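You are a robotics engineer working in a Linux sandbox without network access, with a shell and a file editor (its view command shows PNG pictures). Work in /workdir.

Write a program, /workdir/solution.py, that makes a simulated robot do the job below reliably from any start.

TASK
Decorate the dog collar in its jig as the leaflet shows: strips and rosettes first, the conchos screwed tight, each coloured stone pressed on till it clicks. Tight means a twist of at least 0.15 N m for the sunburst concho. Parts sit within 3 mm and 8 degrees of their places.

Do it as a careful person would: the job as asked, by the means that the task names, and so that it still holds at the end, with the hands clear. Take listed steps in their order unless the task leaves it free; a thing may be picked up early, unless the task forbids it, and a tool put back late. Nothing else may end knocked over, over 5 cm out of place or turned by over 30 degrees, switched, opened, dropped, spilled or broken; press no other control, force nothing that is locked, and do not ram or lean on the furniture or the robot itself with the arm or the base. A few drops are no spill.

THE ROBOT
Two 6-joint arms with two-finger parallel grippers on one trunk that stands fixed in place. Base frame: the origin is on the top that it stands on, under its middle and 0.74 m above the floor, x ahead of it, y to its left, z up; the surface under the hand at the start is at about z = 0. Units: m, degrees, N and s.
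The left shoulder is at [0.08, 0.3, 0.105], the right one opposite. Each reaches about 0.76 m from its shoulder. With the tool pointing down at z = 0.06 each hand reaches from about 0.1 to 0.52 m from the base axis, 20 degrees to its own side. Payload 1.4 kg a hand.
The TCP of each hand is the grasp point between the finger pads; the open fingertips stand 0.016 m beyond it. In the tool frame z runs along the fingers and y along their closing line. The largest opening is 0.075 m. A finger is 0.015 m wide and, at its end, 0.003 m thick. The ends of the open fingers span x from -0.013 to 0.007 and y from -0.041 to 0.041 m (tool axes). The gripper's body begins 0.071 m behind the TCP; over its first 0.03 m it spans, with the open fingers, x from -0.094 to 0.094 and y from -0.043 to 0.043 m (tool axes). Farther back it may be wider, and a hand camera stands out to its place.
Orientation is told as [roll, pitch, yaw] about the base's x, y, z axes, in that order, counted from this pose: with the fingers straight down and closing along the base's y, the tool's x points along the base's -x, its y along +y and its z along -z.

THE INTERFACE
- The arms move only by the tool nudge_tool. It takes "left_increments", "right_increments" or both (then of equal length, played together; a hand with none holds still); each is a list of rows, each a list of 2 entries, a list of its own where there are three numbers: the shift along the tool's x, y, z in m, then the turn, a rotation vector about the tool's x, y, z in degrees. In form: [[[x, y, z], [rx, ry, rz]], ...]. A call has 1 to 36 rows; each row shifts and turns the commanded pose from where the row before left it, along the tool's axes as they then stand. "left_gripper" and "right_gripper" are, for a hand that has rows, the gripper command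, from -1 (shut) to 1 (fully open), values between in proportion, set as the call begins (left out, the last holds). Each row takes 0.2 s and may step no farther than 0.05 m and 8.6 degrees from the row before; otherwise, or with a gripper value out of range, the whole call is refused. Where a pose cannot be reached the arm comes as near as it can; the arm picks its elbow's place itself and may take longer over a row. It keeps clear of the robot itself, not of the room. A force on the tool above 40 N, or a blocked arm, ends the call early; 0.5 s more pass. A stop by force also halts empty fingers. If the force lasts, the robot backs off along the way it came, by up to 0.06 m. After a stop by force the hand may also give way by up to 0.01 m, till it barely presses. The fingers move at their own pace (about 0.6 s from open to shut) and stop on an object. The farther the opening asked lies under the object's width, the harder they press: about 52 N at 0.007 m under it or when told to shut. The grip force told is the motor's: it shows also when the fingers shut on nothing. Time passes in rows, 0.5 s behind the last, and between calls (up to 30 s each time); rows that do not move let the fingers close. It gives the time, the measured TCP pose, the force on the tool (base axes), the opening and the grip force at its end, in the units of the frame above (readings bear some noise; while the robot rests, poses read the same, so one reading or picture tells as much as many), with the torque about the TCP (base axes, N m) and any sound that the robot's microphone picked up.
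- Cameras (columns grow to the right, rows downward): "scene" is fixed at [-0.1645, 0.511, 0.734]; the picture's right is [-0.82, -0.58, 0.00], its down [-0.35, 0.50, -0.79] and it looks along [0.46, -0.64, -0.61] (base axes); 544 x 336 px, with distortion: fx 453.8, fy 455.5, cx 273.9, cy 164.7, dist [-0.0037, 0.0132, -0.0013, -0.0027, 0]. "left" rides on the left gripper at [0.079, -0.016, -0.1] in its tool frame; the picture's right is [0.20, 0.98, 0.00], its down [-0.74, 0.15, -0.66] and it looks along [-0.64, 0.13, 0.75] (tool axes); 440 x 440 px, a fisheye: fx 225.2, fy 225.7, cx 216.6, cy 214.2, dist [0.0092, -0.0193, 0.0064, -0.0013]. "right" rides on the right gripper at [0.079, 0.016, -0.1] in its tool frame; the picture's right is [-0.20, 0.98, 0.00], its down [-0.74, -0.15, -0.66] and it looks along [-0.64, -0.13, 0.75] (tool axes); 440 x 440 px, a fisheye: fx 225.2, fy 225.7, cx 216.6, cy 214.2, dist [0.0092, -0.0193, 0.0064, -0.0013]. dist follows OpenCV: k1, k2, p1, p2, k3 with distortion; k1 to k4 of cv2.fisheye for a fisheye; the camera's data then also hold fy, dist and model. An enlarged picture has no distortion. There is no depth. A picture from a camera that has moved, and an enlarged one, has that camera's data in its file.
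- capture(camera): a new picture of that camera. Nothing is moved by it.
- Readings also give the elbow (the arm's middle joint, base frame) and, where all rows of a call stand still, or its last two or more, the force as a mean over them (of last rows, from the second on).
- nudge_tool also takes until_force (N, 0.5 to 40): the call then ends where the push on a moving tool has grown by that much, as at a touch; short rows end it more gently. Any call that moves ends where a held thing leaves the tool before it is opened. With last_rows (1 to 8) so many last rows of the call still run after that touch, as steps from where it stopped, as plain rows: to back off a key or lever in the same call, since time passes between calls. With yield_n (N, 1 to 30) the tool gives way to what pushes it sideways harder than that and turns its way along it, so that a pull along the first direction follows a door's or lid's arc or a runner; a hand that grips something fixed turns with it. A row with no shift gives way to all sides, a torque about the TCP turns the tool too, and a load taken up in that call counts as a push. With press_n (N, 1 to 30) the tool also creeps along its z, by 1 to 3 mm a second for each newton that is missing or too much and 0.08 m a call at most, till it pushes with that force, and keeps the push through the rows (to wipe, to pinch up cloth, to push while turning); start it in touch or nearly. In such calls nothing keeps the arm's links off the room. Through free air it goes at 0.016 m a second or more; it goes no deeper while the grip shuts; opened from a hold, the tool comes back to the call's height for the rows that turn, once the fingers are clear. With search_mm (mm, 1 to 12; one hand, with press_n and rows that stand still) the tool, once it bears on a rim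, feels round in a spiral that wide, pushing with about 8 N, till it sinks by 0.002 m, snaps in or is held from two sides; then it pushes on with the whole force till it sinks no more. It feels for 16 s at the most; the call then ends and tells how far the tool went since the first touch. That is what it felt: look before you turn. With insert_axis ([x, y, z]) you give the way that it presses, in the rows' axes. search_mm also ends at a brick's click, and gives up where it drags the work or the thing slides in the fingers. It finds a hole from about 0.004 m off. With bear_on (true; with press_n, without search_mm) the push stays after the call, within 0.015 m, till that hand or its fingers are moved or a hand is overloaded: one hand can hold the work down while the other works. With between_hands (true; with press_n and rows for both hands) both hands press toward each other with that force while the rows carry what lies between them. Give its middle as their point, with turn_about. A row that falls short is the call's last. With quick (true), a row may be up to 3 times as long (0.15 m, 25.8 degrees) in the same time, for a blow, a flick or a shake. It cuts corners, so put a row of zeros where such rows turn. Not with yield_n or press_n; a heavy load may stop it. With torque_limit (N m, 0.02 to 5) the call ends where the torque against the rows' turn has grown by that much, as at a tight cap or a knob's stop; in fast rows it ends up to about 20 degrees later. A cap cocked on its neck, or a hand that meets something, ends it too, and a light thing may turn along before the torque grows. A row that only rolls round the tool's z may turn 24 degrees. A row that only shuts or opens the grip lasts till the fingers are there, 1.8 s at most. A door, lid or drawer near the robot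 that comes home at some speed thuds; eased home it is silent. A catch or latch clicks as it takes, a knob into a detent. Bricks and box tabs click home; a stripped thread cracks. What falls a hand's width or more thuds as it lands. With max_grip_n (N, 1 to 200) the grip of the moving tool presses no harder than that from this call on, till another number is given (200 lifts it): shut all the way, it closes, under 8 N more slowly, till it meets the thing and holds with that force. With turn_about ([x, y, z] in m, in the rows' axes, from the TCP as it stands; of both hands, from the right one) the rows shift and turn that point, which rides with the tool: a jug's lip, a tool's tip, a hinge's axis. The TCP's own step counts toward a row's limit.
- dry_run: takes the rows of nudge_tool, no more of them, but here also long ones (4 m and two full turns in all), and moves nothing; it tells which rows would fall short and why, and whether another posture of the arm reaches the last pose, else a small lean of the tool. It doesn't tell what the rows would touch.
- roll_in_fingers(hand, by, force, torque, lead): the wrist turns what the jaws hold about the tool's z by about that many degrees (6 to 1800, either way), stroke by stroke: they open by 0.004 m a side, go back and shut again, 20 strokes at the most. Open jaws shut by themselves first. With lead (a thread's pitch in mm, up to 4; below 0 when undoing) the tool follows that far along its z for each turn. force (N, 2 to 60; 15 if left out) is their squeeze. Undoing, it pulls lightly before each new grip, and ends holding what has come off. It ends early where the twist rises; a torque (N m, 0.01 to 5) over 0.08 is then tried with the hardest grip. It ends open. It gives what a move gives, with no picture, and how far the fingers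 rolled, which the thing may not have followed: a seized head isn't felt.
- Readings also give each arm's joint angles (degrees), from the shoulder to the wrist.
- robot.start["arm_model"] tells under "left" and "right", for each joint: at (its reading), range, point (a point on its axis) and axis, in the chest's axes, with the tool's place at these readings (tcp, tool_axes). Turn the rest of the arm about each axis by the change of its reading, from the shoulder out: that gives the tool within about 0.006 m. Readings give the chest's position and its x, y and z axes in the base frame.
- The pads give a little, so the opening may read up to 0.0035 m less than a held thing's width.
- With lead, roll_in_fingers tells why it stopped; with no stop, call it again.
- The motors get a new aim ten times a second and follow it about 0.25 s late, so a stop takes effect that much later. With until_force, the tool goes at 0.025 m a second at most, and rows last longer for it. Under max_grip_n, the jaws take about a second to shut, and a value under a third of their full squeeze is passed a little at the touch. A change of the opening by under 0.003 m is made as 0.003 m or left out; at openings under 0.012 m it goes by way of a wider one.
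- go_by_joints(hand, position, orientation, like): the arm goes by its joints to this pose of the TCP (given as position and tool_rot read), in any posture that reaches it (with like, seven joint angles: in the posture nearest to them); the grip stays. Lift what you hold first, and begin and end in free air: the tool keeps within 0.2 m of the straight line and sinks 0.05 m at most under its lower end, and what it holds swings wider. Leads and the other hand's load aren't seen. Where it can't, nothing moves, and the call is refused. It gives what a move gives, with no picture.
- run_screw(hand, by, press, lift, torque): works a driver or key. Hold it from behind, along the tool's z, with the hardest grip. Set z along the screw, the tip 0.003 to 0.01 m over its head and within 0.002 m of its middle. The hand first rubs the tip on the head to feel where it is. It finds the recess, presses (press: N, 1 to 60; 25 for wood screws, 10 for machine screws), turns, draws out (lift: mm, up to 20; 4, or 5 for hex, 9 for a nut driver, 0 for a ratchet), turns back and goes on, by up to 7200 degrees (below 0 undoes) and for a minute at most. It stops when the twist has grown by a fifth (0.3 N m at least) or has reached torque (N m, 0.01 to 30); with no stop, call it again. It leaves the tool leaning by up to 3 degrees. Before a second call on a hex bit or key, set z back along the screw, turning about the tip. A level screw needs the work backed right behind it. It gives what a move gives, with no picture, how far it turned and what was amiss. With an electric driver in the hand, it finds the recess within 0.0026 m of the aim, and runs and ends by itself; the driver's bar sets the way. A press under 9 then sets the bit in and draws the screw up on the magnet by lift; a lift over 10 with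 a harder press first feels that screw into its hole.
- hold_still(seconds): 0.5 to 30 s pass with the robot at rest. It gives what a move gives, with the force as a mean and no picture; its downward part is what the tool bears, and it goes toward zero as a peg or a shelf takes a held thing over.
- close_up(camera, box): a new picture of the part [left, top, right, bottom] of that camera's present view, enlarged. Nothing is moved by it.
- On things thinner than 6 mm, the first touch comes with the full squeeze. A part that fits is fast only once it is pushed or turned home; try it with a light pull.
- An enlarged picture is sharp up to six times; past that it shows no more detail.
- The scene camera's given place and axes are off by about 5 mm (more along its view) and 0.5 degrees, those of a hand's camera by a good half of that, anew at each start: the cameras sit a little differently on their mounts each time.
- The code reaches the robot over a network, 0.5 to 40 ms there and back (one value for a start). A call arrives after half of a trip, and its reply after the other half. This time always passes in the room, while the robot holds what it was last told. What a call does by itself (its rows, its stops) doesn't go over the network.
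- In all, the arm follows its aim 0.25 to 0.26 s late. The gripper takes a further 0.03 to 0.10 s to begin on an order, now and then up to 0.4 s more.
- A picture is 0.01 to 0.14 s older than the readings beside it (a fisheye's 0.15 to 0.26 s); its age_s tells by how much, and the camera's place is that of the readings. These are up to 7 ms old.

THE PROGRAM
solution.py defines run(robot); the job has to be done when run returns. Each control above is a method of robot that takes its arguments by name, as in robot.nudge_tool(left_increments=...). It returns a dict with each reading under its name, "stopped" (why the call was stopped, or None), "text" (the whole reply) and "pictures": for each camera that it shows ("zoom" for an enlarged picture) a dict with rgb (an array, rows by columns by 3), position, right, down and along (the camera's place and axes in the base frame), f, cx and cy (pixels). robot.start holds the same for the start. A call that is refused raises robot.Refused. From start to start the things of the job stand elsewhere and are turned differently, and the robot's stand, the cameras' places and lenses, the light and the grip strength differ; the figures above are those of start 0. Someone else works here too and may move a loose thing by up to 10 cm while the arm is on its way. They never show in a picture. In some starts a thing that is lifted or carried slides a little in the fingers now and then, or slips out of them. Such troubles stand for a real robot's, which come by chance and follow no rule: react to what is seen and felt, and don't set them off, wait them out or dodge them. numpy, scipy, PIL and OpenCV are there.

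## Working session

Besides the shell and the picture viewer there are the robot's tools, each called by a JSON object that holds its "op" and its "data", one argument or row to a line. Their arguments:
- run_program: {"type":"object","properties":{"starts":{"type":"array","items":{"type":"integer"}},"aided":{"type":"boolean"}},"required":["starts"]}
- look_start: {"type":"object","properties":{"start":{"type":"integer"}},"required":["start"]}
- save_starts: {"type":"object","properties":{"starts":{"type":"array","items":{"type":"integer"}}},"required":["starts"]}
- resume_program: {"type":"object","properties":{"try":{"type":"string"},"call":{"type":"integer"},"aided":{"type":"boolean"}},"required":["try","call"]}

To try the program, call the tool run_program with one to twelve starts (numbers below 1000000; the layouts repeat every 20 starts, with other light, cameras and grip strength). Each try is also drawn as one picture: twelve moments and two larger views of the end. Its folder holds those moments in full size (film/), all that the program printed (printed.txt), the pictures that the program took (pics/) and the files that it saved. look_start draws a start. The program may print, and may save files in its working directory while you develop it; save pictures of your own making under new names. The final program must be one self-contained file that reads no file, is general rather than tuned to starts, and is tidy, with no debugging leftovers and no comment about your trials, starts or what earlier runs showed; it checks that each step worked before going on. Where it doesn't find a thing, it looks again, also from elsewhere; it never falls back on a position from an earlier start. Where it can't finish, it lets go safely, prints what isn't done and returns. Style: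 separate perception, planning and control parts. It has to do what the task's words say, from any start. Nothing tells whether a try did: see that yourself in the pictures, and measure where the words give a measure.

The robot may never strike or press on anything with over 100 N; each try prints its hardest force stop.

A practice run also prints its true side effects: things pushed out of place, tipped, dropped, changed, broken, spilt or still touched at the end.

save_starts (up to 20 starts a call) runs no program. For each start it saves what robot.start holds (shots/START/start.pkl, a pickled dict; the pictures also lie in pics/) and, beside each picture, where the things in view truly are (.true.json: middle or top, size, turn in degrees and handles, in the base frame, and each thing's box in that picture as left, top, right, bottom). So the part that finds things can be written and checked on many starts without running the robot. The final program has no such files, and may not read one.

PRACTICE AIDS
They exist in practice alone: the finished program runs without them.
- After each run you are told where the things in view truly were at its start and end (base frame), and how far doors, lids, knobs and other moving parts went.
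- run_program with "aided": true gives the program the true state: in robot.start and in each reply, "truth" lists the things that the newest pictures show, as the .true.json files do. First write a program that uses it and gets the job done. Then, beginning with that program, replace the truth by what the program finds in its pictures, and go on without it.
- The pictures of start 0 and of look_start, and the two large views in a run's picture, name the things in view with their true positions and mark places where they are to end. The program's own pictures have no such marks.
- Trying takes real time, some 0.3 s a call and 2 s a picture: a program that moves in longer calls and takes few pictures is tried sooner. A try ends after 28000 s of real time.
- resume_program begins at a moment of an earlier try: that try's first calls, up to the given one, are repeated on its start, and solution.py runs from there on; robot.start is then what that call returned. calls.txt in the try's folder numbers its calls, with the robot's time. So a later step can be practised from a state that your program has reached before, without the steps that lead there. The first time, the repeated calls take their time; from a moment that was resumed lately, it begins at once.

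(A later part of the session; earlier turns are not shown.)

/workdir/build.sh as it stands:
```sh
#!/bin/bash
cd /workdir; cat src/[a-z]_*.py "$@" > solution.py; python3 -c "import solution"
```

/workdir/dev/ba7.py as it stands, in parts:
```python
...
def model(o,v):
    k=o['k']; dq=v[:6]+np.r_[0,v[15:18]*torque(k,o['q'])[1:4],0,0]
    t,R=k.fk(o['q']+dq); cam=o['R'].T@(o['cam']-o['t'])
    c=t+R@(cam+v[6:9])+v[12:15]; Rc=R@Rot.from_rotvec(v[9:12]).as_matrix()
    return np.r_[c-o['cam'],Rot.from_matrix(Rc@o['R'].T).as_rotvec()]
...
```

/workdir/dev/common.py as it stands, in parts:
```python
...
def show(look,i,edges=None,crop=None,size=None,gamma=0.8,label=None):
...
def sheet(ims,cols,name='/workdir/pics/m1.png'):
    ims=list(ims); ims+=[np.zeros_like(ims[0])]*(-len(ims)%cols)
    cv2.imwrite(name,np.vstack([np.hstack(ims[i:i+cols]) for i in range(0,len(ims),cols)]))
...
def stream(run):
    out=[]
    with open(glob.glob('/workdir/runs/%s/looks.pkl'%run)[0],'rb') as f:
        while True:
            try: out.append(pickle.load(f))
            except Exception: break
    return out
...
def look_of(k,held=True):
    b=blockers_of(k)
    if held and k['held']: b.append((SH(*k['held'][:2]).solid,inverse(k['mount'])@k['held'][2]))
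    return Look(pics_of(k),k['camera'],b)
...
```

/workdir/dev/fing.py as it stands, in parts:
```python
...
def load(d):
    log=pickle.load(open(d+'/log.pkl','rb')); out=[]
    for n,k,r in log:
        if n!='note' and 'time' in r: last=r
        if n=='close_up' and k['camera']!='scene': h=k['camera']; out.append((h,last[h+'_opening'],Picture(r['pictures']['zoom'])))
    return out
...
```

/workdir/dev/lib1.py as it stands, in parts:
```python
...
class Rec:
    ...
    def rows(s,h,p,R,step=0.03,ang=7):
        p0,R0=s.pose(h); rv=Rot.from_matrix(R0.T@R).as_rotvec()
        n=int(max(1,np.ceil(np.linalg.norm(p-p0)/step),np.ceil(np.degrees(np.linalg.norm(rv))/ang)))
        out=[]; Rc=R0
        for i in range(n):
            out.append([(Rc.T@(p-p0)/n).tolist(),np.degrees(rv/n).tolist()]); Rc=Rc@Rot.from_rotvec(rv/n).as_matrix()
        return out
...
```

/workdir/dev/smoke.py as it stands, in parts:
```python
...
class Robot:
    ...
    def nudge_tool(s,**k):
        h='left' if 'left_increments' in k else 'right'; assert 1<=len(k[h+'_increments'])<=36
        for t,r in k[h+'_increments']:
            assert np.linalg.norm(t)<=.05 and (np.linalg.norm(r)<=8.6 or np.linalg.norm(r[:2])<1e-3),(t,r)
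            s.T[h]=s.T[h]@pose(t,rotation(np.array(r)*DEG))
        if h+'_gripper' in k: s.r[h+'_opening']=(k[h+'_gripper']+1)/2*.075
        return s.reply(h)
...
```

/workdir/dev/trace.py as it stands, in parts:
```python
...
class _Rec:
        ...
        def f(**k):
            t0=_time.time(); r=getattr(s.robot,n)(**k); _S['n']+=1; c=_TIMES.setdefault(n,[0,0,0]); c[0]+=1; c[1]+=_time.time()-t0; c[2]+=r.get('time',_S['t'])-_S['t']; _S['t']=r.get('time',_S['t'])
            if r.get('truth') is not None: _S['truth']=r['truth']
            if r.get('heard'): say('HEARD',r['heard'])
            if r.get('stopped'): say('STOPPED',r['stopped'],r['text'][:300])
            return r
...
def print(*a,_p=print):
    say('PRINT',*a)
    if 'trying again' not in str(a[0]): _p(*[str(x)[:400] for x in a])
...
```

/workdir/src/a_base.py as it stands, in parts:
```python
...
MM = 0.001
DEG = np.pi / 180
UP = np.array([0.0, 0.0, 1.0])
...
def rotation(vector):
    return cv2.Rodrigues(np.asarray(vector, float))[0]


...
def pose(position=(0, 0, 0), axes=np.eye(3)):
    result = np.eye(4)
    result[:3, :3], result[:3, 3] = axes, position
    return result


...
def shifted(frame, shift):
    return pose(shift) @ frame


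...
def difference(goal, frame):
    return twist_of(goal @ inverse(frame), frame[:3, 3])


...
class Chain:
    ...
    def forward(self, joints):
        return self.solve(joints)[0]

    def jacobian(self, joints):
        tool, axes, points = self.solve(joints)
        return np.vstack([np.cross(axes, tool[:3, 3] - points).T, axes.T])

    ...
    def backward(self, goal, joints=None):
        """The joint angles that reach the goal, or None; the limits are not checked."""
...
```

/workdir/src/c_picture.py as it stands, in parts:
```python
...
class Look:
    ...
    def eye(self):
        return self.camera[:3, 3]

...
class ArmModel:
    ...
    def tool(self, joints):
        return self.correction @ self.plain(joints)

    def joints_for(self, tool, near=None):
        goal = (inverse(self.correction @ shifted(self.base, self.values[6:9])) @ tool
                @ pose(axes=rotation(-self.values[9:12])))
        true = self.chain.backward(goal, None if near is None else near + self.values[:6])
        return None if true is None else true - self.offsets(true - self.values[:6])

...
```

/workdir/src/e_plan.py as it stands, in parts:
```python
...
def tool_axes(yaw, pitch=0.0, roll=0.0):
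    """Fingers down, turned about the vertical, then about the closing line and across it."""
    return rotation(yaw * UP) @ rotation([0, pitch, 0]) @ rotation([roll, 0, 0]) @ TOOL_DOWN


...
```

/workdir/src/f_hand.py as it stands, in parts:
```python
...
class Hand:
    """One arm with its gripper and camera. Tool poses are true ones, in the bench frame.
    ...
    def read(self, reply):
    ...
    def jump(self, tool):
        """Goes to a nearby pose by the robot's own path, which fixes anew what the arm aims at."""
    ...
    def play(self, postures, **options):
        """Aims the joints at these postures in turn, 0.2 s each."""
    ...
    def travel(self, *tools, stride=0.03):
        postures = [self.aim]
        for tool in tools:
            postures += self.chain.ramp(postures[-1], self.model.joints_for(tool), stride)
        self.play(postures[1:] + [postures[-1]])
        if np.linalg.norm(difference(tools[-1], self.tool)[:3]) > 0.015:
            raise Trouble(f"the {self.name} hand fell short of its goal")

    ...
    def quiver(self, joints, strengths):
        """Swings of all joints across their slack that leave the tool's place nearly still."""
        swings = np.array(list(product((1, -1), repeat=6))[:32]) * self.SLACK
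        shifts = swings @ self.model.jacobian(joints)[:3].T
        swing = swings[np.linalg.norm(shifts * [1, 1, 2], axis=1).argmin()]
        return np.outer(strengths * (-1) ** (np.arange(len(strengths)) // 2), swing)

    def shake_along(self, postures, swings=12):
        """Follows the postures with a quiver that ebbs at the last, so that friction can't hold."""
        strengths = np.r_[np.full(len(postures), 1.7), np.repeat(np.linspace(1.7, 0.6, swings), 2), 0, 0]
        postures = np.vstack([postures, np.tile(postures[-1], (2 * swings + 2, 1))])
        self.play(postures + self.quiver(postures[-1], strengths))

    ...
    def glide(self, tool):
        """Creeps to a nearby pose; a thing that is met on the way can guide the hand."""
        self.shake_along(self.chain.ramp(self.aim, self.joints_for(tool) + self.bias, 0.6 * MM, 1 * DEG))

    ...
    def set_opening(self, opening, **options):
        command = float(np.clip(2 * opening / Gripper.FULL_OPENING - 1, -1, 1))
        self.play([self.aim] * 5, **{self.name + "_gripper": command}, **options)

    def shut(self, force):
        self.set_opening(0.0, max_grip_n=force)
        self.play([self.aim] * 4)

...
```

```bash
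cd /workdir/dev; cat > c1.py <<'E'
from common import *
import re
run=sys.argv[1]; O=np.array([float(sys.argv[2]),float(sys.argv[3]),0]); lo,hi=int(sys.argv[4]),int(sys.argv[5])
A={k['n']:k for k in stream(run) if k['tag']=='look'}
est={}
for l in open(glob.glob('/workdir/runs/%s/verbose.txt'%run)[0]):
    m=re.match(r'(\d+) +(collar|PART at) \[([^\]]*)\]',l)
    if m: est.setdefault(int(m[1]),{})[m[2]]=[float(x) for x in m[3].split()]
for n,k in A.items():
    if lo<=n<=hi and n in est and k['truth']:
        on=[(t['name'].split()[-1][:3],np.round((np.array(t['centre'])-O)/MM).astype(int).tolist()) for t in k['truth'] if 'centre' in t and abs(t['centre'][0]-O[0])<0.01]
        ys=[ (c[1]+13)%27-13 for nme,c in on if nme=='ros']+[c[1]-np.sign(c[1])*128 for nme,c in on if nme=='str']
        print(n,'est',est[n].get('collar')[:2],'true y',ys,'part',est[n].get('PART at'),[c for nme,c in on if nme=='con' and c[2]>25])
E
python3 c1.py 021_start63 .19 -.15 300 475; python3 c1.py 021_start63 .19 -.15 575 600
```

```text
300 est [-0.3, -4.5] true y [0, 0, 0, np.int64(0), np.int64(0)] part None []
316 est [-0.2, -3.6] true y [1, 1, 1, np.int64(1), np.int64(1)] part None []
332 est [-0.3, -3.5] true y [1, 1, 1, np.int64(1), np.int64(1)] part [-1.8, -0.3, 43.2] [[-1, 0, 49]]
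337 est [-0.2, -3.4] true y [1, 1, 1, np.int64(1), np.int64(1)] part [-0.5, 0.6, 24.3] [[0, 1, 30]]
340 est [-0.1, -3.3] true y [1, 1, 1, np.int64(1), np.int64(1)] part [1.3, 2.5, 21.2] [[2, 3, 27]]
344 est [-0.1, -2.9] true y [1, 1, 1, np.int64(1), np.int64(1)] part [1.0, 3.1, 21.2] [[2, 4, 27]]
348 est [-0.1, -2.5] true y [1, 1, 1, np.int64(1), np.int64(1)] part [0.9, 3.0, 21.3] [[2, 4, 27]]
352 est [-0.0, -2.2] true y [1, 0, 1, np.int64(1), np.int64(1)] part [1.8, 2.5, 21.3] [[3, 3, 27]]
385 est [-0.0, -2.3] true y [1, 0, 1, np.int64(1), np.int64(1)] part [0.5, -0.7, 39.7] [[1, 0, 45]]
390 est [0.0, -2.2] true y [1, 0, 1, np.int64(1), np.int64(1)] part [-0.1, -0.2, 24.7] [[0, 1, 30]]
394 est [0.0, -1.9] true y [0, 0, 0, np.int64(0), np.int64(0)] part [-0.8, 0.2, 19.3] []
401 est [0.3, -1.6] true y [0, 1, 0, np.int64(0), np.int64(1)] part None []
412 est [0.3, -1.6] true y [0, 0, -1, np.int64(0), np.int64(0)] part None []
423 est [0.3, -1.9] true y [-1, -1, -1, np.int64(-1), np.int64(-1)] part None []
454 est [-0.9, -3.2] true y [-1, -2, -1, np.int64(0), np.int64(0)] part [1.7, 1.5, 40.1] [[2, 0, 46]]
459 est [-0.7, -3.2] true y [-1, -2, -1, np.int64(0), np.int64(0)] part [0.8, 2.2, 27.5] [[1, 1, 34]]
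463 est [-0.3, -2.7] true y [-1, -1, -1, np.int64(0), np.int64(0)] part [0.6, 2.5, 27.2] [[2, 1, 34]]
467 est [0.3, -1.7] true y [-1, -1, 0, np.int64(0), np.int64(0)] part [0.7, 2.6, 27.0] [[3, 1, 34]]
471 est [0.3, -1.8] true y [-1, -1, 0, np.int64(0), np.int64(0)] part [0.8, 2.6, 26.8] [[3, 1, 34]]
475 est [0.3, -1.5] true y [-1, -1, 0, np.int64(0), np.int64(0)] part [2.5, 2.2, 26.5] [[5, 1, 34]]
578 est [0.7, -0.9] true y [0, 0, 0, np.int64(1), np.int64(0)] part [0.6, 0.7, 24.3] [[1, -53, 28]]
582 est [0.7, -1.4] true y [0, 0, -1, np.int64(-1), np.int64(0)] part [0.6, 2.2, 23.1] [[1, -52, 27]]
586 est [0.5, -1.4] true y [0, 0, -1, np.int64(-1), np.int64(0)] part [0.4, 1.7, 23.1] [[1, -53, 27]]
590 est [0.6, -0.6] true y [-1, -1, -1, np.int64(-1), np.int64(0)] part [0.1, 1.4, 23.1] [[1, -53, 27]]
594 est [0.5, 0.2] true y [-1, -1, -1, np.int64(-1), np.int64(-1)] part [0.1, 1.2, 23.0] [[1, -53, 27]]
```

```bash
cd /workdir; cat > dev/e8.py <<'E'

def run(robot):
    out=open('exp.txt','w')
    h=Hand(robot,'right',np.eye(4))
    def note(tag): out.write('%s %s %s\n'%(tag,np.round((h.joints-h.aim)/DEG*100).astype(int).tolist(),np.round(difference(h.tool,h.model.tool(h.aim))[:3]/MM,1).tolist())); out.flush()
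    def dither(tag): h.shake_along([h.aim]); note(tag)
    def pm(tag):
        sw=h.quiver(h.aim,np.array([1.7]))[0]; a=h.aim
        h.play([a-sw]*2+[a+sw]*3); p=h.joints; h.play([a-sw]*3); m=h.joints; h.aim_keep=None; h.play([a]*2)
        out.write('%s mean %s half %s\n'%(tag,np.round(((p+m)/2-a)/DEG*100).astype(int).tolist(),np.round((p-m)/2/sw,2).tolist()))
    T=pose([0.22,-0.12,0.07],tool_axes(0.0))
    h.jump(T); note('jump')
    for i in range(6): dither('d')
    for i in range(3): pm('pm')
    h.jump(T); dither('jd'); pm('pm')
    for i in range(3):
        h.travel(pose([0.22,-0.12,0.07],tool_axes(2.6))); h.travel(T); dither('roll'); pm('pm')
    h.jump(T); dither('jd')
    for i in range(3):
        h.travel(pose([0.36,-0.25,0.10],tool_axes(0.0))); h.travel(T); dither('shift'); pm('pm')
    h.jump(T); dither('jd')
    for i in range(2):
        h.shut(25); h.set_opening(0.04); dither('grip')
    h.jump(T); dither('jd')
    for i in range(2):
        for s in (1,-1):
            h.read(robot.nudge_tool(right_increments=[[[0,0,0],[0,0,-7.0*s]]]*22))
        dither('pureroll'); pm('pm')
    h.jump(T); dither('jd')
    for i in range(3):
        h.glide(shifted(T,-0.01*UP)); note('down'); h.glide(T); note('up')
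    r=robot.dry_run(right_increments=[[[0,0,0],[0,0,0]]]); out.write(r['text'][:400])
E
./build.sh dev/e8.py
```

```text
(no output)
```

{"op": "run_program", "data": {
  "starts": [80],
  "aided": true
}}

```text
start 80: the program ran to its end; ended at 310 s after 98 calls; force stops 0; side effects: none; picture: runs/022_start80/film.png
truly, at the start (base frame, m): leather overlay strip middle [0.34, 0.042, 0.018], turned -87.0 degrees; leather overlay strip middle [0.346, -0.282, 0.018], turned -90.0 degrees; leather rosette middle [0.275, -0.025, 0.018], turned -90.0 degrees; leather rosette middle [0.275, -0.315, 0.018], turned -90.0 degrees; leather rosette middle [0.275, 0.095, 0.018], turned -90.0 degrees; sunburst concho middle [0.257, 0.239, 0.005], turned 98.0 degrees; sunburst concho middle [0.235, -0.425, 0.005], turned -144.0 degrees; sunburst concho middle [0.255, -0.162, 0.013], turned 159.0 degrees; stone stud middle [0.309, -0.374, 0.006], turned -79.0 degrees; stone stud middle [0.384, -0.301, 0.006], turned -111.0 degrees; stone stud middle [0.285, -0.231, 0.014], turned -171.0 degrees; stone stud middle [0.398, -0.194, 0.006], turned -45.0 degrees; stone stud middle [0.39, -0.012, 0.006], turned 142.0 degrees; stone stud middle [0.315, 0.143, 0.01], turned 160.0 degrees; knurled pommel nut middle [0.315, 0.305, 0.011], turned 90.0 degrees; steel butt ring middle [0.32, 0.38, 0.005], turned -90.0 degrees
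truly, at the end (base frame, m): leather overlay strip middle [0.34, 0.042, 0.018], turned -87.0 degrees; leather overlay strip middle [0.346, -0.282, 0.018], turned -90.0 degrees; leather rosette middle [0.275, -0.025, 0.018], turned -90.0 degrees; leather rosette middle [0.275, -0.315, 0.018], turned -90.0 degrees; leather rosette middle [0.275, 0.095, 0.018], turned -90.0 degrees; sunburst concho middle [0.257, 0.239, 0.005], turned 98.0 degrees; sunburst concho middle [0.235, -0.425, 0.005], turned -144.0 degrees; sunburst concho middle [0.255, -0.162, 0.013], turned 159.0 degrees; stone stud middle [0.309, -0.374, 0.006], turned -79.0 degrees; stone stud middle [0.285, -0.231, 0.014], turned -171.0 degrees; stone stud middle [0.398, -0.194, 0.006], turned -45.0 degrees; stone stud middle [0.39, -0.012, 0.006], turned 142.0 degrees; stone stud middle [0.315, 0.143, 0.01], turned 160.0 degrees; dog collar middle [0.19, -0.112, 0.015], turned -90.0 degrees; knurled pommel nut middle [0.315, 0.305, 0.011], turned 90.0 degrees; steel butt ring middle [0.32, 0.38, 0.005], turned -90.0 degrees
```

```bash
cd /workdir; cat runs/022*/exp.txt | tr -d ','
```

```text
jump [-17 70 -64 35 -75 -27] [0.2 1.9 0.3]
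d [5 -3 7 10 1 25] [-0.7 -0.2 -0.1]
d [15 -19 38 -26 -7 5] [-1.2 0.1 -0.8]
d [19 -17 28 3 1 9] [-1.7 -0.4 -0.4]
d [24 -40 46 -6 0 24] [-2.2 -0.4 -0.2]
d [28 -64 63 -7 7 28] [-2.7 -0.9 0.0]
d [26 -78 59 -10 -2 26] [-2.5 -0.5 0.7]
pm mean [25 -80 73 -21 -8 49] half [0.42 0.64 0.56 0.67 0.52 0.65]
pm mean [41 -84 76 1 0 51] half [0.5 0.46 0.3 0.55 0.52 0.63]
pm mean [27 -113 119 -37 -12 51] half [0.48 0.44 0.15 0.48 0.49 0.55]
jd [14 -16 35 -12 7 34] [-1.2 -0.3 -0.8]
pm mean [12 -9 23 -3 5 17] half [0.33 0.5 0.32 0.55 0.48 0.58]
roll [5 -33 21 -9 6 15] [-0.4 -0.2 0.4]
pm mean [-2 -26 39 -14 -31 2] half [0.47 0.56 0.36 0.58 0.47 0.55]
roll [13 -31 41 -17 -7 3] [-1.5 -0.3 -0.4]
pm mean [4 -46 63 -20 -18 18] half [0.39 0.41 0.26 0.55 0.48 0.21]
roll [29 -50 60 -10 0 39] [-2.7 -0.5 -0.4]
pm mean [28 -48 58 -13 -17 37] half [0.52 0.58 0.42 0.66 0.55 0.65]
jd [0 -5 21 -15 -14 20] [-0.6 0.2 -0.6]
shift [17 -25 41 6 -6 -3] [-2.3 -0.9 -0.5]
pm mean [-4 -48 56 -13 -28 15] half [0.22 0.48 0.28 0.57 0.44 0.15]
shift [18 -19 33 -6 -7 18] [-1.7 -0.1 -0.5]
pm mean [15 -34 48 -17 -10 14] half [0.36 0.38 0.15 0.57 0.48 0.53]
shift [22 -32 57 -9 -27 12] [-3.0 -0.3 -0.8]
pm mean [21 -43 56 -5 -6 35] half [0.58 0.5 0.34 0.59 0.52 0.77]
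jd [3 -10 27 -3 -13 -7] [-1.3 -0.5 -0.6]
grip [17 -12 17 -5 0 27] [-1.0 0.3 -0.2]
grip [7 -26 54 -21 -7 17] [-1.7 -0.7 -1.1]
jd [3 -2 19 -3 -13 3] [-1.0 -0.2 -0.6]
pureroll [12 -15 27 -12 0 2] [-1.0 -0.2 -0.5]
pm mean [31 -22 41 -4 -6 41] half [0.42 0.49 0.35 0.61 0.44 0.58]
pureroll [9 -44 49 -33 -2 39] [-1.0 0.0 -0.3]
pm mean [15 -46 55 -19 -3 30] half [0.46 0.38 0.3 0.69 0.48 0.54]
jd [-3 1 10 -17 -22 -2] [-0.2 0.5 -0.4]
down [8 -12 24 2 1 8] [-1.2 -0.6 -0.4]
up [3 -2 25 -15 -7 23] [-0.7 0.0 -0.9]
down [-3 -21 34 -19 -8 -3] [-0.7 -0.5 -0.5]
up [-7 -42 48 -12 -7 23] [-1.2 -1.0 -0.2]
down [-2 -44 51 -20 -15 8] [-1.4 -0.7 -0.2]
up [4 -84 83 -34 5 24] [-1.8 -1.4 -0.1]
every row is in reach
```

```bash
cd /workdir/dev; cat > d1.py <<'E'
from common import *
start=pickle.load(open('/workdir/shots/0/start.pkl','rb'))
class R_:
    def __init__(s): s.start=start; s.rows=[]
    def nudge_tool(s,**k): s.rows+=k['right_increments']; return dict(start,stopped=None)
r=R_(); h=Hand(r,'right',np.eye(4)); T=pose([0.22,-0.12,0.07],tool_axes(0.0)); h.aim=h.joints_for(T,h.chain.backward(T))
h.shake_along([h.aim]); print(len(r.rows)); print(np.array(r.rows[:6]).reshape(-1,6)*[1e3,1e3,1e3,1,1,1])
def integ(f):
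    P=h.chain.forward(h.aim); P0=P.copy()
    for t,w in r.rows: P=P@f(np.array(t),np.array(w))
    return difference(P,P0)/U
print('mine',integ(lambda t,w:pose(t,rotation(w*DEG))))
print('turn first',integ(lambda t,w:pose(axes=rotation(w*DEG))@pose(t)))
print('mid',integ(lambda t,w:pose(rotation(w*DEG/2)@t,rotation(w*DEG))))
print('euler',integ(lambda t,w:pose(t,Rotation.from_euler('xyz',w,degrees=True).as_matrix())))
for a,b in ((3,1),(4,1),(4,2),(3,0)): print('round',a,b,integ(lambda t,w:pose(t.round(a),rotation(w.round(b)*DEG))))
print(h.quiver(h.aim,np.array([1.7]))[0]/DEG, h.chain.jacobian(h.aim)[:3].round(3))
E
python3 d1.py; sed -n 20,60p ../src/a_base.py | grep -v '^\s*$'; head -c 1500 ../runs/022*/calls.txt | head -12
```

```text
27
[[-0.92  0.39 -0.99 -0.31 -1.82  0.22]
 [-0.    0.   -0.   -0.   -0.    0.  ]
 [ 1.86 -0.75  1.82  0.59  3.65 -0.41]
 [-0.05  0.02 -0.05 -0.02 -0.11  0.01]
 [-1.65  0.67 -1.82 -0.56 -3.44  0.38]
 [ 0.06 -0.02  0.06  0.02  0.11 -0.01]]
mine [ 0. -0.  0. -0.  0.  0.]
turn first [-0.72 -0.2   0.77 -0.    0.    0.  ]
mid [-0.36 -0.1   0.39 -0.    0.    0.  ]
euler [-0.    0.    0.   -0.08 -0.01  0.12]
round 3 1 [ 0.35  0.11  0.63  0.   -0.    0.2 ]
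round 4 1 [-0.43  0.01  0.11  0.   -0.    0.2 ]
round 4 2 [-0.43  0.    0.11  0.04 -0.03 -0.01]
round 3 0 [ 0.4   0.07  0.6  -1.    1.   -0.01]
[ 0.51 -1.36  0.85 -1.05  0.99  0.71] [[-0.18 -0.03 -0.22 -0.18  0.11 -0.  ]
 [ 0.16 -0.02 -0.2  -0.16 -0.12  0.04]
 [ 0.   -0.22 -0.21  0.03 -0.03  0.  ]]
# Geometry
# ======================================================================================
MM = 0.001
DEG = np.pi / 180
UP = np.array([0.0, 0.0, 1.0])
TOOL_DOWN = np.diag([-1.0, 1.0, -1.0])
HANDS = ("right", "left")
def unit(vectors):
    vectors = np.asarray(vectors, float)
    return vectors / np.maximum(np.linalg.norm(vectors, axis=-1, keepdims=True), 1e-12)
def rotation(vector):
    return cv2.Rodrigues(np.asarray(vector, float))[0]
def rotation_vector(matrix):
    return Rotation.from_matrix(matrix).as_rotvec()
def pose(position=(0, 0, 0), axes=np.eye(3)):
    result = np.eye(4)
    result[:3, :3], result[:3, 3] = axes, position
    return result
def squared(axes):
    """The rotation whose columns are nearest to these rounded axes."""
    left, _, right = np.linalg.svd(np.array(axes, float).T)
    return left @ right
def inverse(frame):
    return np.linalg.inv(frame)
def apply(frame, points):
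    return np.asarray(points) @ frame[:3, :3].T + frame[:3, 3]
1 1.2 s go_by_joints
2 7.2 s nudge_tool
3 13.1 s nudge_tool
4 19.0 s nudge_tool
5 24.9 s nudge_tool
6 30.9 s nudge_tool
7 36.8 s nudge_tool
8 38.3 s nudge_tool
9 39.4 s nudge_tool
10 40.3 s nudge_tool
11 41.9 s nudge_tool
12 43.0 s nudge_tool
```

```bash
cd /workdir/runs; awk '$1>=906 && $1<=1040' 021_start63/verbose.txt | cut -c1-135 | grep -v "discover.*None" | grep -v -E "PRINT|collar|  look|held firm"
```

```text
906   on stone [-0.0 -0.1  0.9 -0.9 -0.3 -0.0] 0.74
906 DONE the white stone +96 mm from the middle t=2160 real=2899
906 GRASP stone -0.096 ('right', 'white stone [223.6 227.1   0.0] t0', '[220.7 227.9  17.9] [165  12   0]', 0.026, 7.7) 1.8s
907   travel r 3 [220.7 227.9  42.9] [165  12   0] err [-3.0  1.0 -0.5]
910   refresh True white stone [221.4 225.3   0.0] t0
911 GRASP stone -0.096 ('right', 'white stone [221.4 225.3   0.0] t0', '[219.2 226.0  19.1] [-60  -6   6]', 0.026, 7.2) 1.4s
913   travel r 3 [219.2 226.0  44.1] [-60  -6   6] err [-1.9 -1.5  2.8]
916   refresh True white stone [222.5 224.8   0.0] t0
917 GRASP stone -0.096 ('right', 'white stone [222.5 224.8   0.0] t0', '[219.5 225.6  17.9] [165  12   0]', 0.026, 7.0) 1.4s
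919   travel r 3 [219.5 225.6  42.9] [165  12   0] err [ -1.0  -3.4 -13.7]
922   refresh True white stone [221.1 225.9   0.0] t0
922 GRASP stone -0.096 ('right', 'white stone [221.1 225.9   0.0] t0', '[219.9 225.2  18.1] [-60   0   6]', 0.026, 7.1) 1.7s
924   travel r 3 [219.9 225.2  43.1] [-60   0   6] err [-0.4 -1.4  5.7]
927   refresh True white stone [222.3 224.9   0.0] t0
927 GRASP stone -0.096 ('right', 'white stone [222.3 224.9   0.0] t0', '[219.4 225.7  17.9] [165  12   0]', 0.026, 7.0) 2.0s
929   travel r 3 [219.4 225.7  42.9] [165  12   0] err [ -1.3  -3.5 -13.8]
932   refresh True white stone [221.2 226.0   0.0] t0
932 GRASP stone -0.096 ('right', 'white stone [221.2 226.0   0.0] t0', '[219.9 225.3  18.1] [-60   0   6]', 0.026, 7.1) 1.9s
934   travel r 3 [219.9 225.3  43.1] [-60   0   6] err [-0.8 -1.3  5.4]
937   refresh True white stone [222.5 224.9   0.0] t0
938 GRASP stone -0.096 ('right', 'white stone [222.5 224.9   0.0] t0', '[219.5 225.7  17.9] [165  12   0]', 0.026, 7.0) 2.2s
940 TROUBLE the right hand fell short of its goal
944   JUMP r [ 0.5  0.0 -1.3]
945 GRASP stone -0.096 ('right', 'white stone [222.5 224.9   0.0] t0', '[219.5 225.7  17.9] [165  12   0]', 0.026, 7.1) 1.8s
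946   travel r 1 [219.5 225.7  42.9] [165  12   0] err [ 0.3 -2.6 -6.2]
949   refresh True white stone [221.3 226.0   0.0] t0
949 GRASP stone -0.096 ('right', 'white stone [221.3 226.0   0.0] t0', '[219.1 226.6  19.0] [-60  -6   6]', 0.026, 7.1) 1.7s
951   travel r 3 [219.1 226.6  44.0] [-60  -6   6] err [-1.0 -0.3  7.0]
954   refresh True white stone [222.8 224.6   0.0] t0
955 GRASP stone -0.096 ('right', 'white stone [222.8 224.6   0.0] t0', '[219.8 225.4  17.9] [165  12   0]', 0.026, 7.1) 1.7s
957   travel r 3 [219.8 225.4  42.9] [165  12   0] err [-0.6 -1.7 -6.7]
960   refresh True white stone [221.3 225.9   0.0] t0
960 GRASP stone -0.096 ('right', 'white stone [221.3 225.9   0.0] t0', '[219.2 226.6  19.0] [-60  -6   6]', 0.026, 7.1) 1.8s
962   travel r 3 [219.2 226.6  44.0] [-60  -6   6] err [0.4 0.9 9.1]
965   refresh True white stone [222.5 224.6   0.0] t0
966 GRASP stone -0.096 ('right', 'white stone [222.5 224.6   0.0] t0', '[219.6 225.4  17.9] [165  12   0]', 0.026, 7.0) 1.9s
968   travel r 3 [219.6 225.4  42.9] [165  12   0] err [-0.5 -1.5 -5.0]
971   refresh True white stone [221.2 226.0   0.0] t0
971 GRASP stone -0.096 ('right', 'white stone [221.2 226.0   0.0] t0', '[219.0 226.7  19.1] [-60  -6   6]', 0.026, 7.1) 2.0s
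973   travel r 3 [219.0 226.7  44.1] [-60  -6   6] err [-0.9  0.7  8.2]
976   refresh True white stone [222.7 224.6   0.0] t0
978 GRASP stone -0.096 ('right', 'white stone [222.7 224.6   0.0] t0', '[219.8 225.4  17.9] [165  12   0]', 0.026, 7.1) 1.7s
980   travel r 3 [219.8 225.4  42.9] [165  12   0] err [-0.7 -2.2 -8.5]
983   refresh True white stone [221.0 226.2   0.0] t0
983 GRASP stone -0.096 ('right', 'white stone [221.0 226.2   0.0] t0', '[218.9 226.8  19.0] [-60  -6   6]', 0.026, 7.0) 2.3s
985   travel r 3 [218.9 226.8  44.0] [-60  -6   6] err [-1.0 -0.3  4.9]
988   refresh True white stone [222.7 224.7   0.0] t0
989 TROUBLE no stone stayed in sight
993   JUMP r [ -2.1  -2.5 -14.6]
995 GRASP stone -0.096 ('right', 'white stone [222.7 224.7   0.0] t0', '[219.7 225.5  17.9] [165  12   0]', 0.026, 7.1) 2.1s
997   travel r 3 [219.7 225.5  42.9] [165  12   0] err [ -1.1  -2.2 -10.3]
1000   refresh True white stone [220.5 226.1   0.0] t0
1000 GRASP stone -0.096 ('right', 'white stone [220.5 226.1   0.0] t0', '[218.4 226.8  19.0] [-60  -6   6]', 0.026, 6.9) 1.7s
1002   travel r 3 [218.4 226.8  44.0] [-60  -6   6] err [-0.4  0.9  8.8]
1005   refresh True white stone [222.4 225.0   0.0] t0
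1006 GRASP stone -0.096 ('right', 'white stone [222.4 225.0   0.0] t0', '[219.4 225.8  17.9] [165  12   0]', 0.026, 7.0) 1.8s
1008   travel r 3 [219.4 225.8  42.9] [165  12   0] err [-0.5 -1.3 -9.4]
1011   refresh True white stone [221.1 226.2   0.0] t0
1011 GRASP stone -0.096 ('right', 'white stone [221.1 226.2   0.0] t0', '[218.1 227.0  17.9] [165  12   0]', 0.026, 6.9) 1.8s
1013   settle [ 0.3 -0.6  0.3 -0.1 -0.0  0.0] F [-1.4 -2.1 -0.6] q [-4, 8, 2, 8, 4, -19] [1, -12, 1, -5, -1, 14]
1015   refresh True white stone [221.5 226.0   0.0] t0
1017   glide [ 0.4  0.9  3.2  0.3 -0.4  0.2] F [-0.5 -0.4 -0.6] q [4, -39, 29, -31, 15, -28] [1, -12, 1, -5, -1, 14]
1018   glide [ 1.8  1.4  5.1  0.5 -1.0  0.1] F [-1.4 -2.3  0.1] q [6, -57, 36, -62, 53, -24] [1, -12, 1, -5, -1, 14]
1018 TROUBLE the fingers didn't get down beside the stone
1022   JUMP r [-0.2 -0.3 -2.2]
1023 GRASP stone -0.096 ('right', 'white stone [221.5 226.0   0.0] t0', '[220.2 225.3  18.1] [-60   0   6]', 0.026, 8.3) 1.6s
1025   travel r 3 [220.2 225.3  43.1] [-60   0   6] err [-0.8 -0.8  7.0]
1028   refresh True white stone [222.4 224.9   0.0] t0
1030 GRASP stone -0.096 ('right', 'white stone [222.4 224.9   0.0] t0', '[220.3 225.5  19.0] [-60  -6   6]', 0.026, 8.4) 1.2s
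1032   settle [-0.7 -0.0 -2.5 -0.2  0.1  0.1] F [-0.3 -0.1 -0.8] q [8, 12, 41, -25, 3, -6] [-3, -7, -18, 10, 1, 3]
1034   refresh True white stone [222.9 224.7   0.0] t0
1036   glide [ 1.0  2.5  3.7  0.7 -0.6  0.0] F [2.5 3.3 2.2] q [12, -50, 51, -79, -13, 6] [-3, -7, -18, 10, 1, 3]
1037   glide [ 0.4  2.6  5.7  0.9 -0.4  0.1] F [0.4 0.3 1.1] q [9, -53, 13, -34, -35, -4] [-3, -7, -18, 10, 1, 3]
1037 TROUBLE the fingers didn't get down beside the stone
```

```bash
cd /workdir/runs; awk '$1>=476 && $1<=530' 021_start62/verbose.txt | cut -c1-135 | grep -v -E "PRINT|collar|  look|held firm"; grep -c discover 021_start62/verbose.txt; awk '$1>=491' 021_start62/verbose.txt | grep -E "discover" | awk '{gsub(/\[/,"[ ");print}' | grep -E "\[ +[2-6][0-9]\.[0-9] +1[4-8]"|cut -c1-120; awk '$1>=113 && $1<=187' 021_start62/verbose.txt | grep -E "GRASP|REST|TROUBLE" | cut -c1-135
```

```text
476   on concho [ 0.1 -0.1 -0.1  0.2 -0.2  7.5] 0.81
476 DONE the silver concho +0 mm from the middle t=1115 real=1383
476 GRASP concho -0.054 ('left', 'silver concho [ 92.7 309.2   0.0] t0', '[ 92.6 309.2  19.0] [0 0 0]', 0.037, 1.1) 0.2s
477   travel r 3 [  -4.0 -253.0  140.0] [0 0 0] err [-3.4  1.1 -3.3]
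478   travel l 3 [ 92.6 309.2  44.0] [0 0 0] err [3.5 0.3 2.8]
481   refresh True silver concho [ 93.0 307.8   0.0] t0
481 GRASP concho -0.054 ('left', 'silver concho [ 93.0 307.8   0.0] t0', '[ 92.9 307.8  19.0] [0 0 0]', 0.037, 0.8) 0.2s
483   settle [ 0.2 -1.0 -1.4  0.0 -0.0 -0.1] F [-1.5  0.2  0.2] q [5, 64, 2, -61, 0, -19] [7, -50, 7, 42, 2, 23]
485   refresh True silver concho [ 92.9 307.7   0.0] t0
487   glide [ 1.5 -0.8 -1.5 -0.1 -0.2  0.2] F [-0.4  0.2 -0.1] q [-4, 71, -2, -95, -13, 0] [7, -50, 7, 42, 2, 23]
489   shut 25 0.0261 22.4
491 STOPPED stopped in row 10 (left hand): the held thing left the tool; the commanded pose is now the measured one time: 1154.8
491 TROUBLE the left hand was stopped: stopped in row 10 (left hand): the held thing left the tool; the commanded pose is now the measu
495   JUMP l [ 0.1  0.4 -3.3]
497   discover stone [ 49.8 169.5] None 0.24
497 GRASP concho -0.054 None 0.1s
498   travel l 3 [ 10.0 125.0 150.0] [ 0 -3  0] err [-0.4 -1.0 -4.6]
500   discover stone [ 53.0 168.2] None 0.33
500 GRASP concho -0.054 None 0.1s
501   travel l 3 [105.0 100.0 150.0] [ 0 -8 -4] err [-2.1 -2.0  4.7]
503   discover concho [ 46.9 166.7] None 0.27
503 GRASP concho -0.054 None 0.1s
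504   travel l 3 [105.0 210.0 150.0] [ 0 -3  0] err [ 5.6 -3.3 -4.2]
506   discover concho [ 46.2 163.9] None 0.27
506 GRASP concho -0.054 None 0.1s
507   travel l 3 [105.0 320.0 150.0] [ 0 -3  0] err [-0.5 -1.0 -3.5]
509   discover stone [246.4 195.8] None 0.42
510   discover stone [ 49.6 160.4] None 0.32
510 GRASP concho -0.054 None 0.1s
511   travel l 3 [ 10.0 285.0 150.0] [ 0 -3  0] err [ 4.2  0.8 -0.9]
513   discover concho [ 51.3 160.4] None 0.23
514   discover stone [78.0 76.7] None 0.19
515   discover stone [ 80.5 194.3] None 0.12
516   discover stone [131.8 132.9] None 0.14
516 GRASP concho -0.054 None 0.1s
517   travel l 3 [ -4.0 365.0 140.0] [0 0 0] err [ 4.9  0.1 -0.2]
518   travel r 3 [105.0 -10.0 150.0] [ 0 -3  0] err [-0.3  0.1 -4.2]
519 GRASP concho -0.054 None 0.1s
520   travel r 3 [ 10.0 -35.0 150.0] [ 0 -3  0] err [-2.0 -0.5 -4.5]
522   discover stone [ 54.5 173.7] None 0.33
523   discover stone [  79.4 -211.1] None 0.11
524   discover stone [ 58.1 149.2] None 0.15
524 GRASP concho -0.054 None 0.1s
525   travel r 3 [ 105.0 -120.0  150.0] [ 0 -3  0] err [-6.9  0.8 -4.3]
526 GRASP concho -0.054 None 0.1s
527   travel r 3 [ 105.0 -230.0  150.0] [ 0 -3  0] err [-1.4  2.0 -4.3]
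528 GRASP concho -0.054 None 0.1s
529   travel r 3 [  10.0 -195.0  150.0] [ 0 -3  0] err [ 2.8 -0.6 -1.7]
52
497   discover stone [  49.8 169.5] None 0.24
500   discover stone [  53.0 168.2] None 0.33
503   discover concho [  46.9 166.7] None 0.27
506   discover concho [  46.2 163.9] None 0.27
510   discover stone [  49.6 160.4] None 0.32
513   discover concho [  51.3 160.4] None 0.23
522   discover stone [  54.5 173.7] None 0.33
524   discover stone [  58.1 149.2] None 0.15
549   discover concho [  50.2 169.6] None 0.24
558   discover stone [  46.1 162.7] None 0.45
561   discover concho [  48.9 163.7] None 0.25
565   discover concho [  47.3 164.6] None 0.22
568   discover concho [  47.7 160.7] None 0.25
571   discover concho [  52.1 162.2] None 0.21
576   discover stone [  55.2 169.7] None 0.31
579   discover concho [  48.5 168.2] None 0.27
113 GRASP rosette 0.054 ('left', 'teal rosette [ 85.4 195.4  16.0] t0', '[ 85.4 195.4  31.5] [-15   0   0]', 0.0465, 0.8) 0.3s
118 GRASP rosette 0.054 ('left', 'teal rosette [ 85.3 195.3  16.0] t0', '[ 85.3 195.3  31.5] [-15   0   0]', 0.0465, 0.4) 0.4s
127 REST [ 81.7 139.5  24.6] [-15  12   0] 2.3895523937282377 1.3s
136 GRASP rosette 0.054 ('left', 'teal rosette [85.5 75.8 16.0] t0', '[85.5 75.8 31.5] [-15   0   0]', 0.0465, 1.0) 0.6s
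141 GRASP rosette 0.054 ('left', 'teal rosette [85.4 75.7 16.0] t0', '[85.4 75.7 31.5] [-15   0   0]', 0.0465, 0.9) 0.5s
149 REST [137.1  80.8  25.9] [-15 -20   0] 4.0529834775085645 2.8s
159 GRASP rosette 0.054 ('left', 'teal rosette [ 77.4 138.4   8.0] t0', '[ 77.4 138.4  24.9] [-15   0   0]', 0.0465, 2.0) 1.3s
163 GRASP rosette 0.054 ('left', 'teal rosette [ 77.7 138.1   8.0] t0', '[ 77.7 138.0  24.9] [-15   0   0]', 0.0465, 1.9) 0.9s
187 GRASP rosette 0.0 ('right', 'red rosette [  85.3 -214.8   16.0] t0', '[  85.3 -214.8   31.5] [-15   0   0]', 0.0465, 0.8) 0.2s
```

```bash
cd /workdir/runs; awk '$1>=119 && $1<=149' 021_start62/verbose.txt | cut -c1-175 | grep -E "shut|held|REST|glide|settle"; cd ../dev; python3 - <<'E'
from common import *
A=stream('021_start62')
for k in A:
    if k['n'] in (129,151,497,503): print(k['n'],[(t['centre'],t.get('yaw'),t.get('tilt')) for t in k['truth'] if 'centre' in t and (('conc' in t['name'] and t['centre'][1]>0.08) or 'ros' in t['name'] and t['centre'][0]>.3 and t['centre'][1]>0)])
ims=[]
for n in (129,503,513,549): k=min(A,key=lambda k:abs(k['n']-n)); ims.append(show(look_of(k),-1,size=400,gamma=0.6,label='%d'%k['n']))
A=stream('021_start63')
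for n in (1000,1015):
    k=min(A,key=lambda k:abs(k['n']-n)); ims.append(show(look_of(k),0,size=400,gamma=0.6,label='%d'%k['n'])); print(k['q']/DEG)
sheet(ims,3)
E
```

```text
120   settle [ 0.1 -0.6 -1.0  0.0 -0.0 -0.1] F [-0.4 -0.9 -0.3] q [2, 18, -2, -8, -2, 1] [4, -9, 4, -2, 3, 1]
124   glide [-0.1  1.4 -1.9  0.2  0.1  0.0] F [-0.1 -0.4 -0.2] q [-20, 25, 23, -21, 4, -14] [4, -9, 4, -2, 3, 1]
126   shut 15 0.0344 17.4
127 REST [ 81.7 139.5  24.6] [-15  12   0] 2.3895523937282377 1.3s
130   held firm 1.0 [-0.4  0.1 -0.3 -0.2 -0.3  0.1] [-1.1  0.1 12.8]
132   glide [-1.3 -0.8  1.9 -0.1  0.4 -0.1] F [-0.7 -0.7  0.7] q [6, 15, -45, 67, -33, -10] [4, -9, 4, -2, 3, 1]
143   settle [-0.7  0.8 -2.8  0.2  0.3  0.0] F [-0.9  1.1 -1.0] q [-13, 43, 10, -12, -10, -5] [11, -33, 14, -3, 9, 5]
146   glide [ 0.5  0.4 -2.8  0.2  0.1 -0.3] F [-0.9  0.6 -0.4] q [-14, 71, -9, -19, 2, -33] [11, -33, 14, -3, 9, 5]
148   shut 15 0.0344 10.7
149 REST [137.1  80.8  25.9] [-15 -20   0] 4.0529834775085645 2.8s
497 [([0.284, 0.113, 0.014], -95.0, 90)]
503 [([0.284, 0.113, 0.014], -95.0, 90)]
[  53.61   54.84   47.68   76.24  100.67 -108.89]
[  54.43   53.19   51.71   73.28  101.31 -108.66]
```

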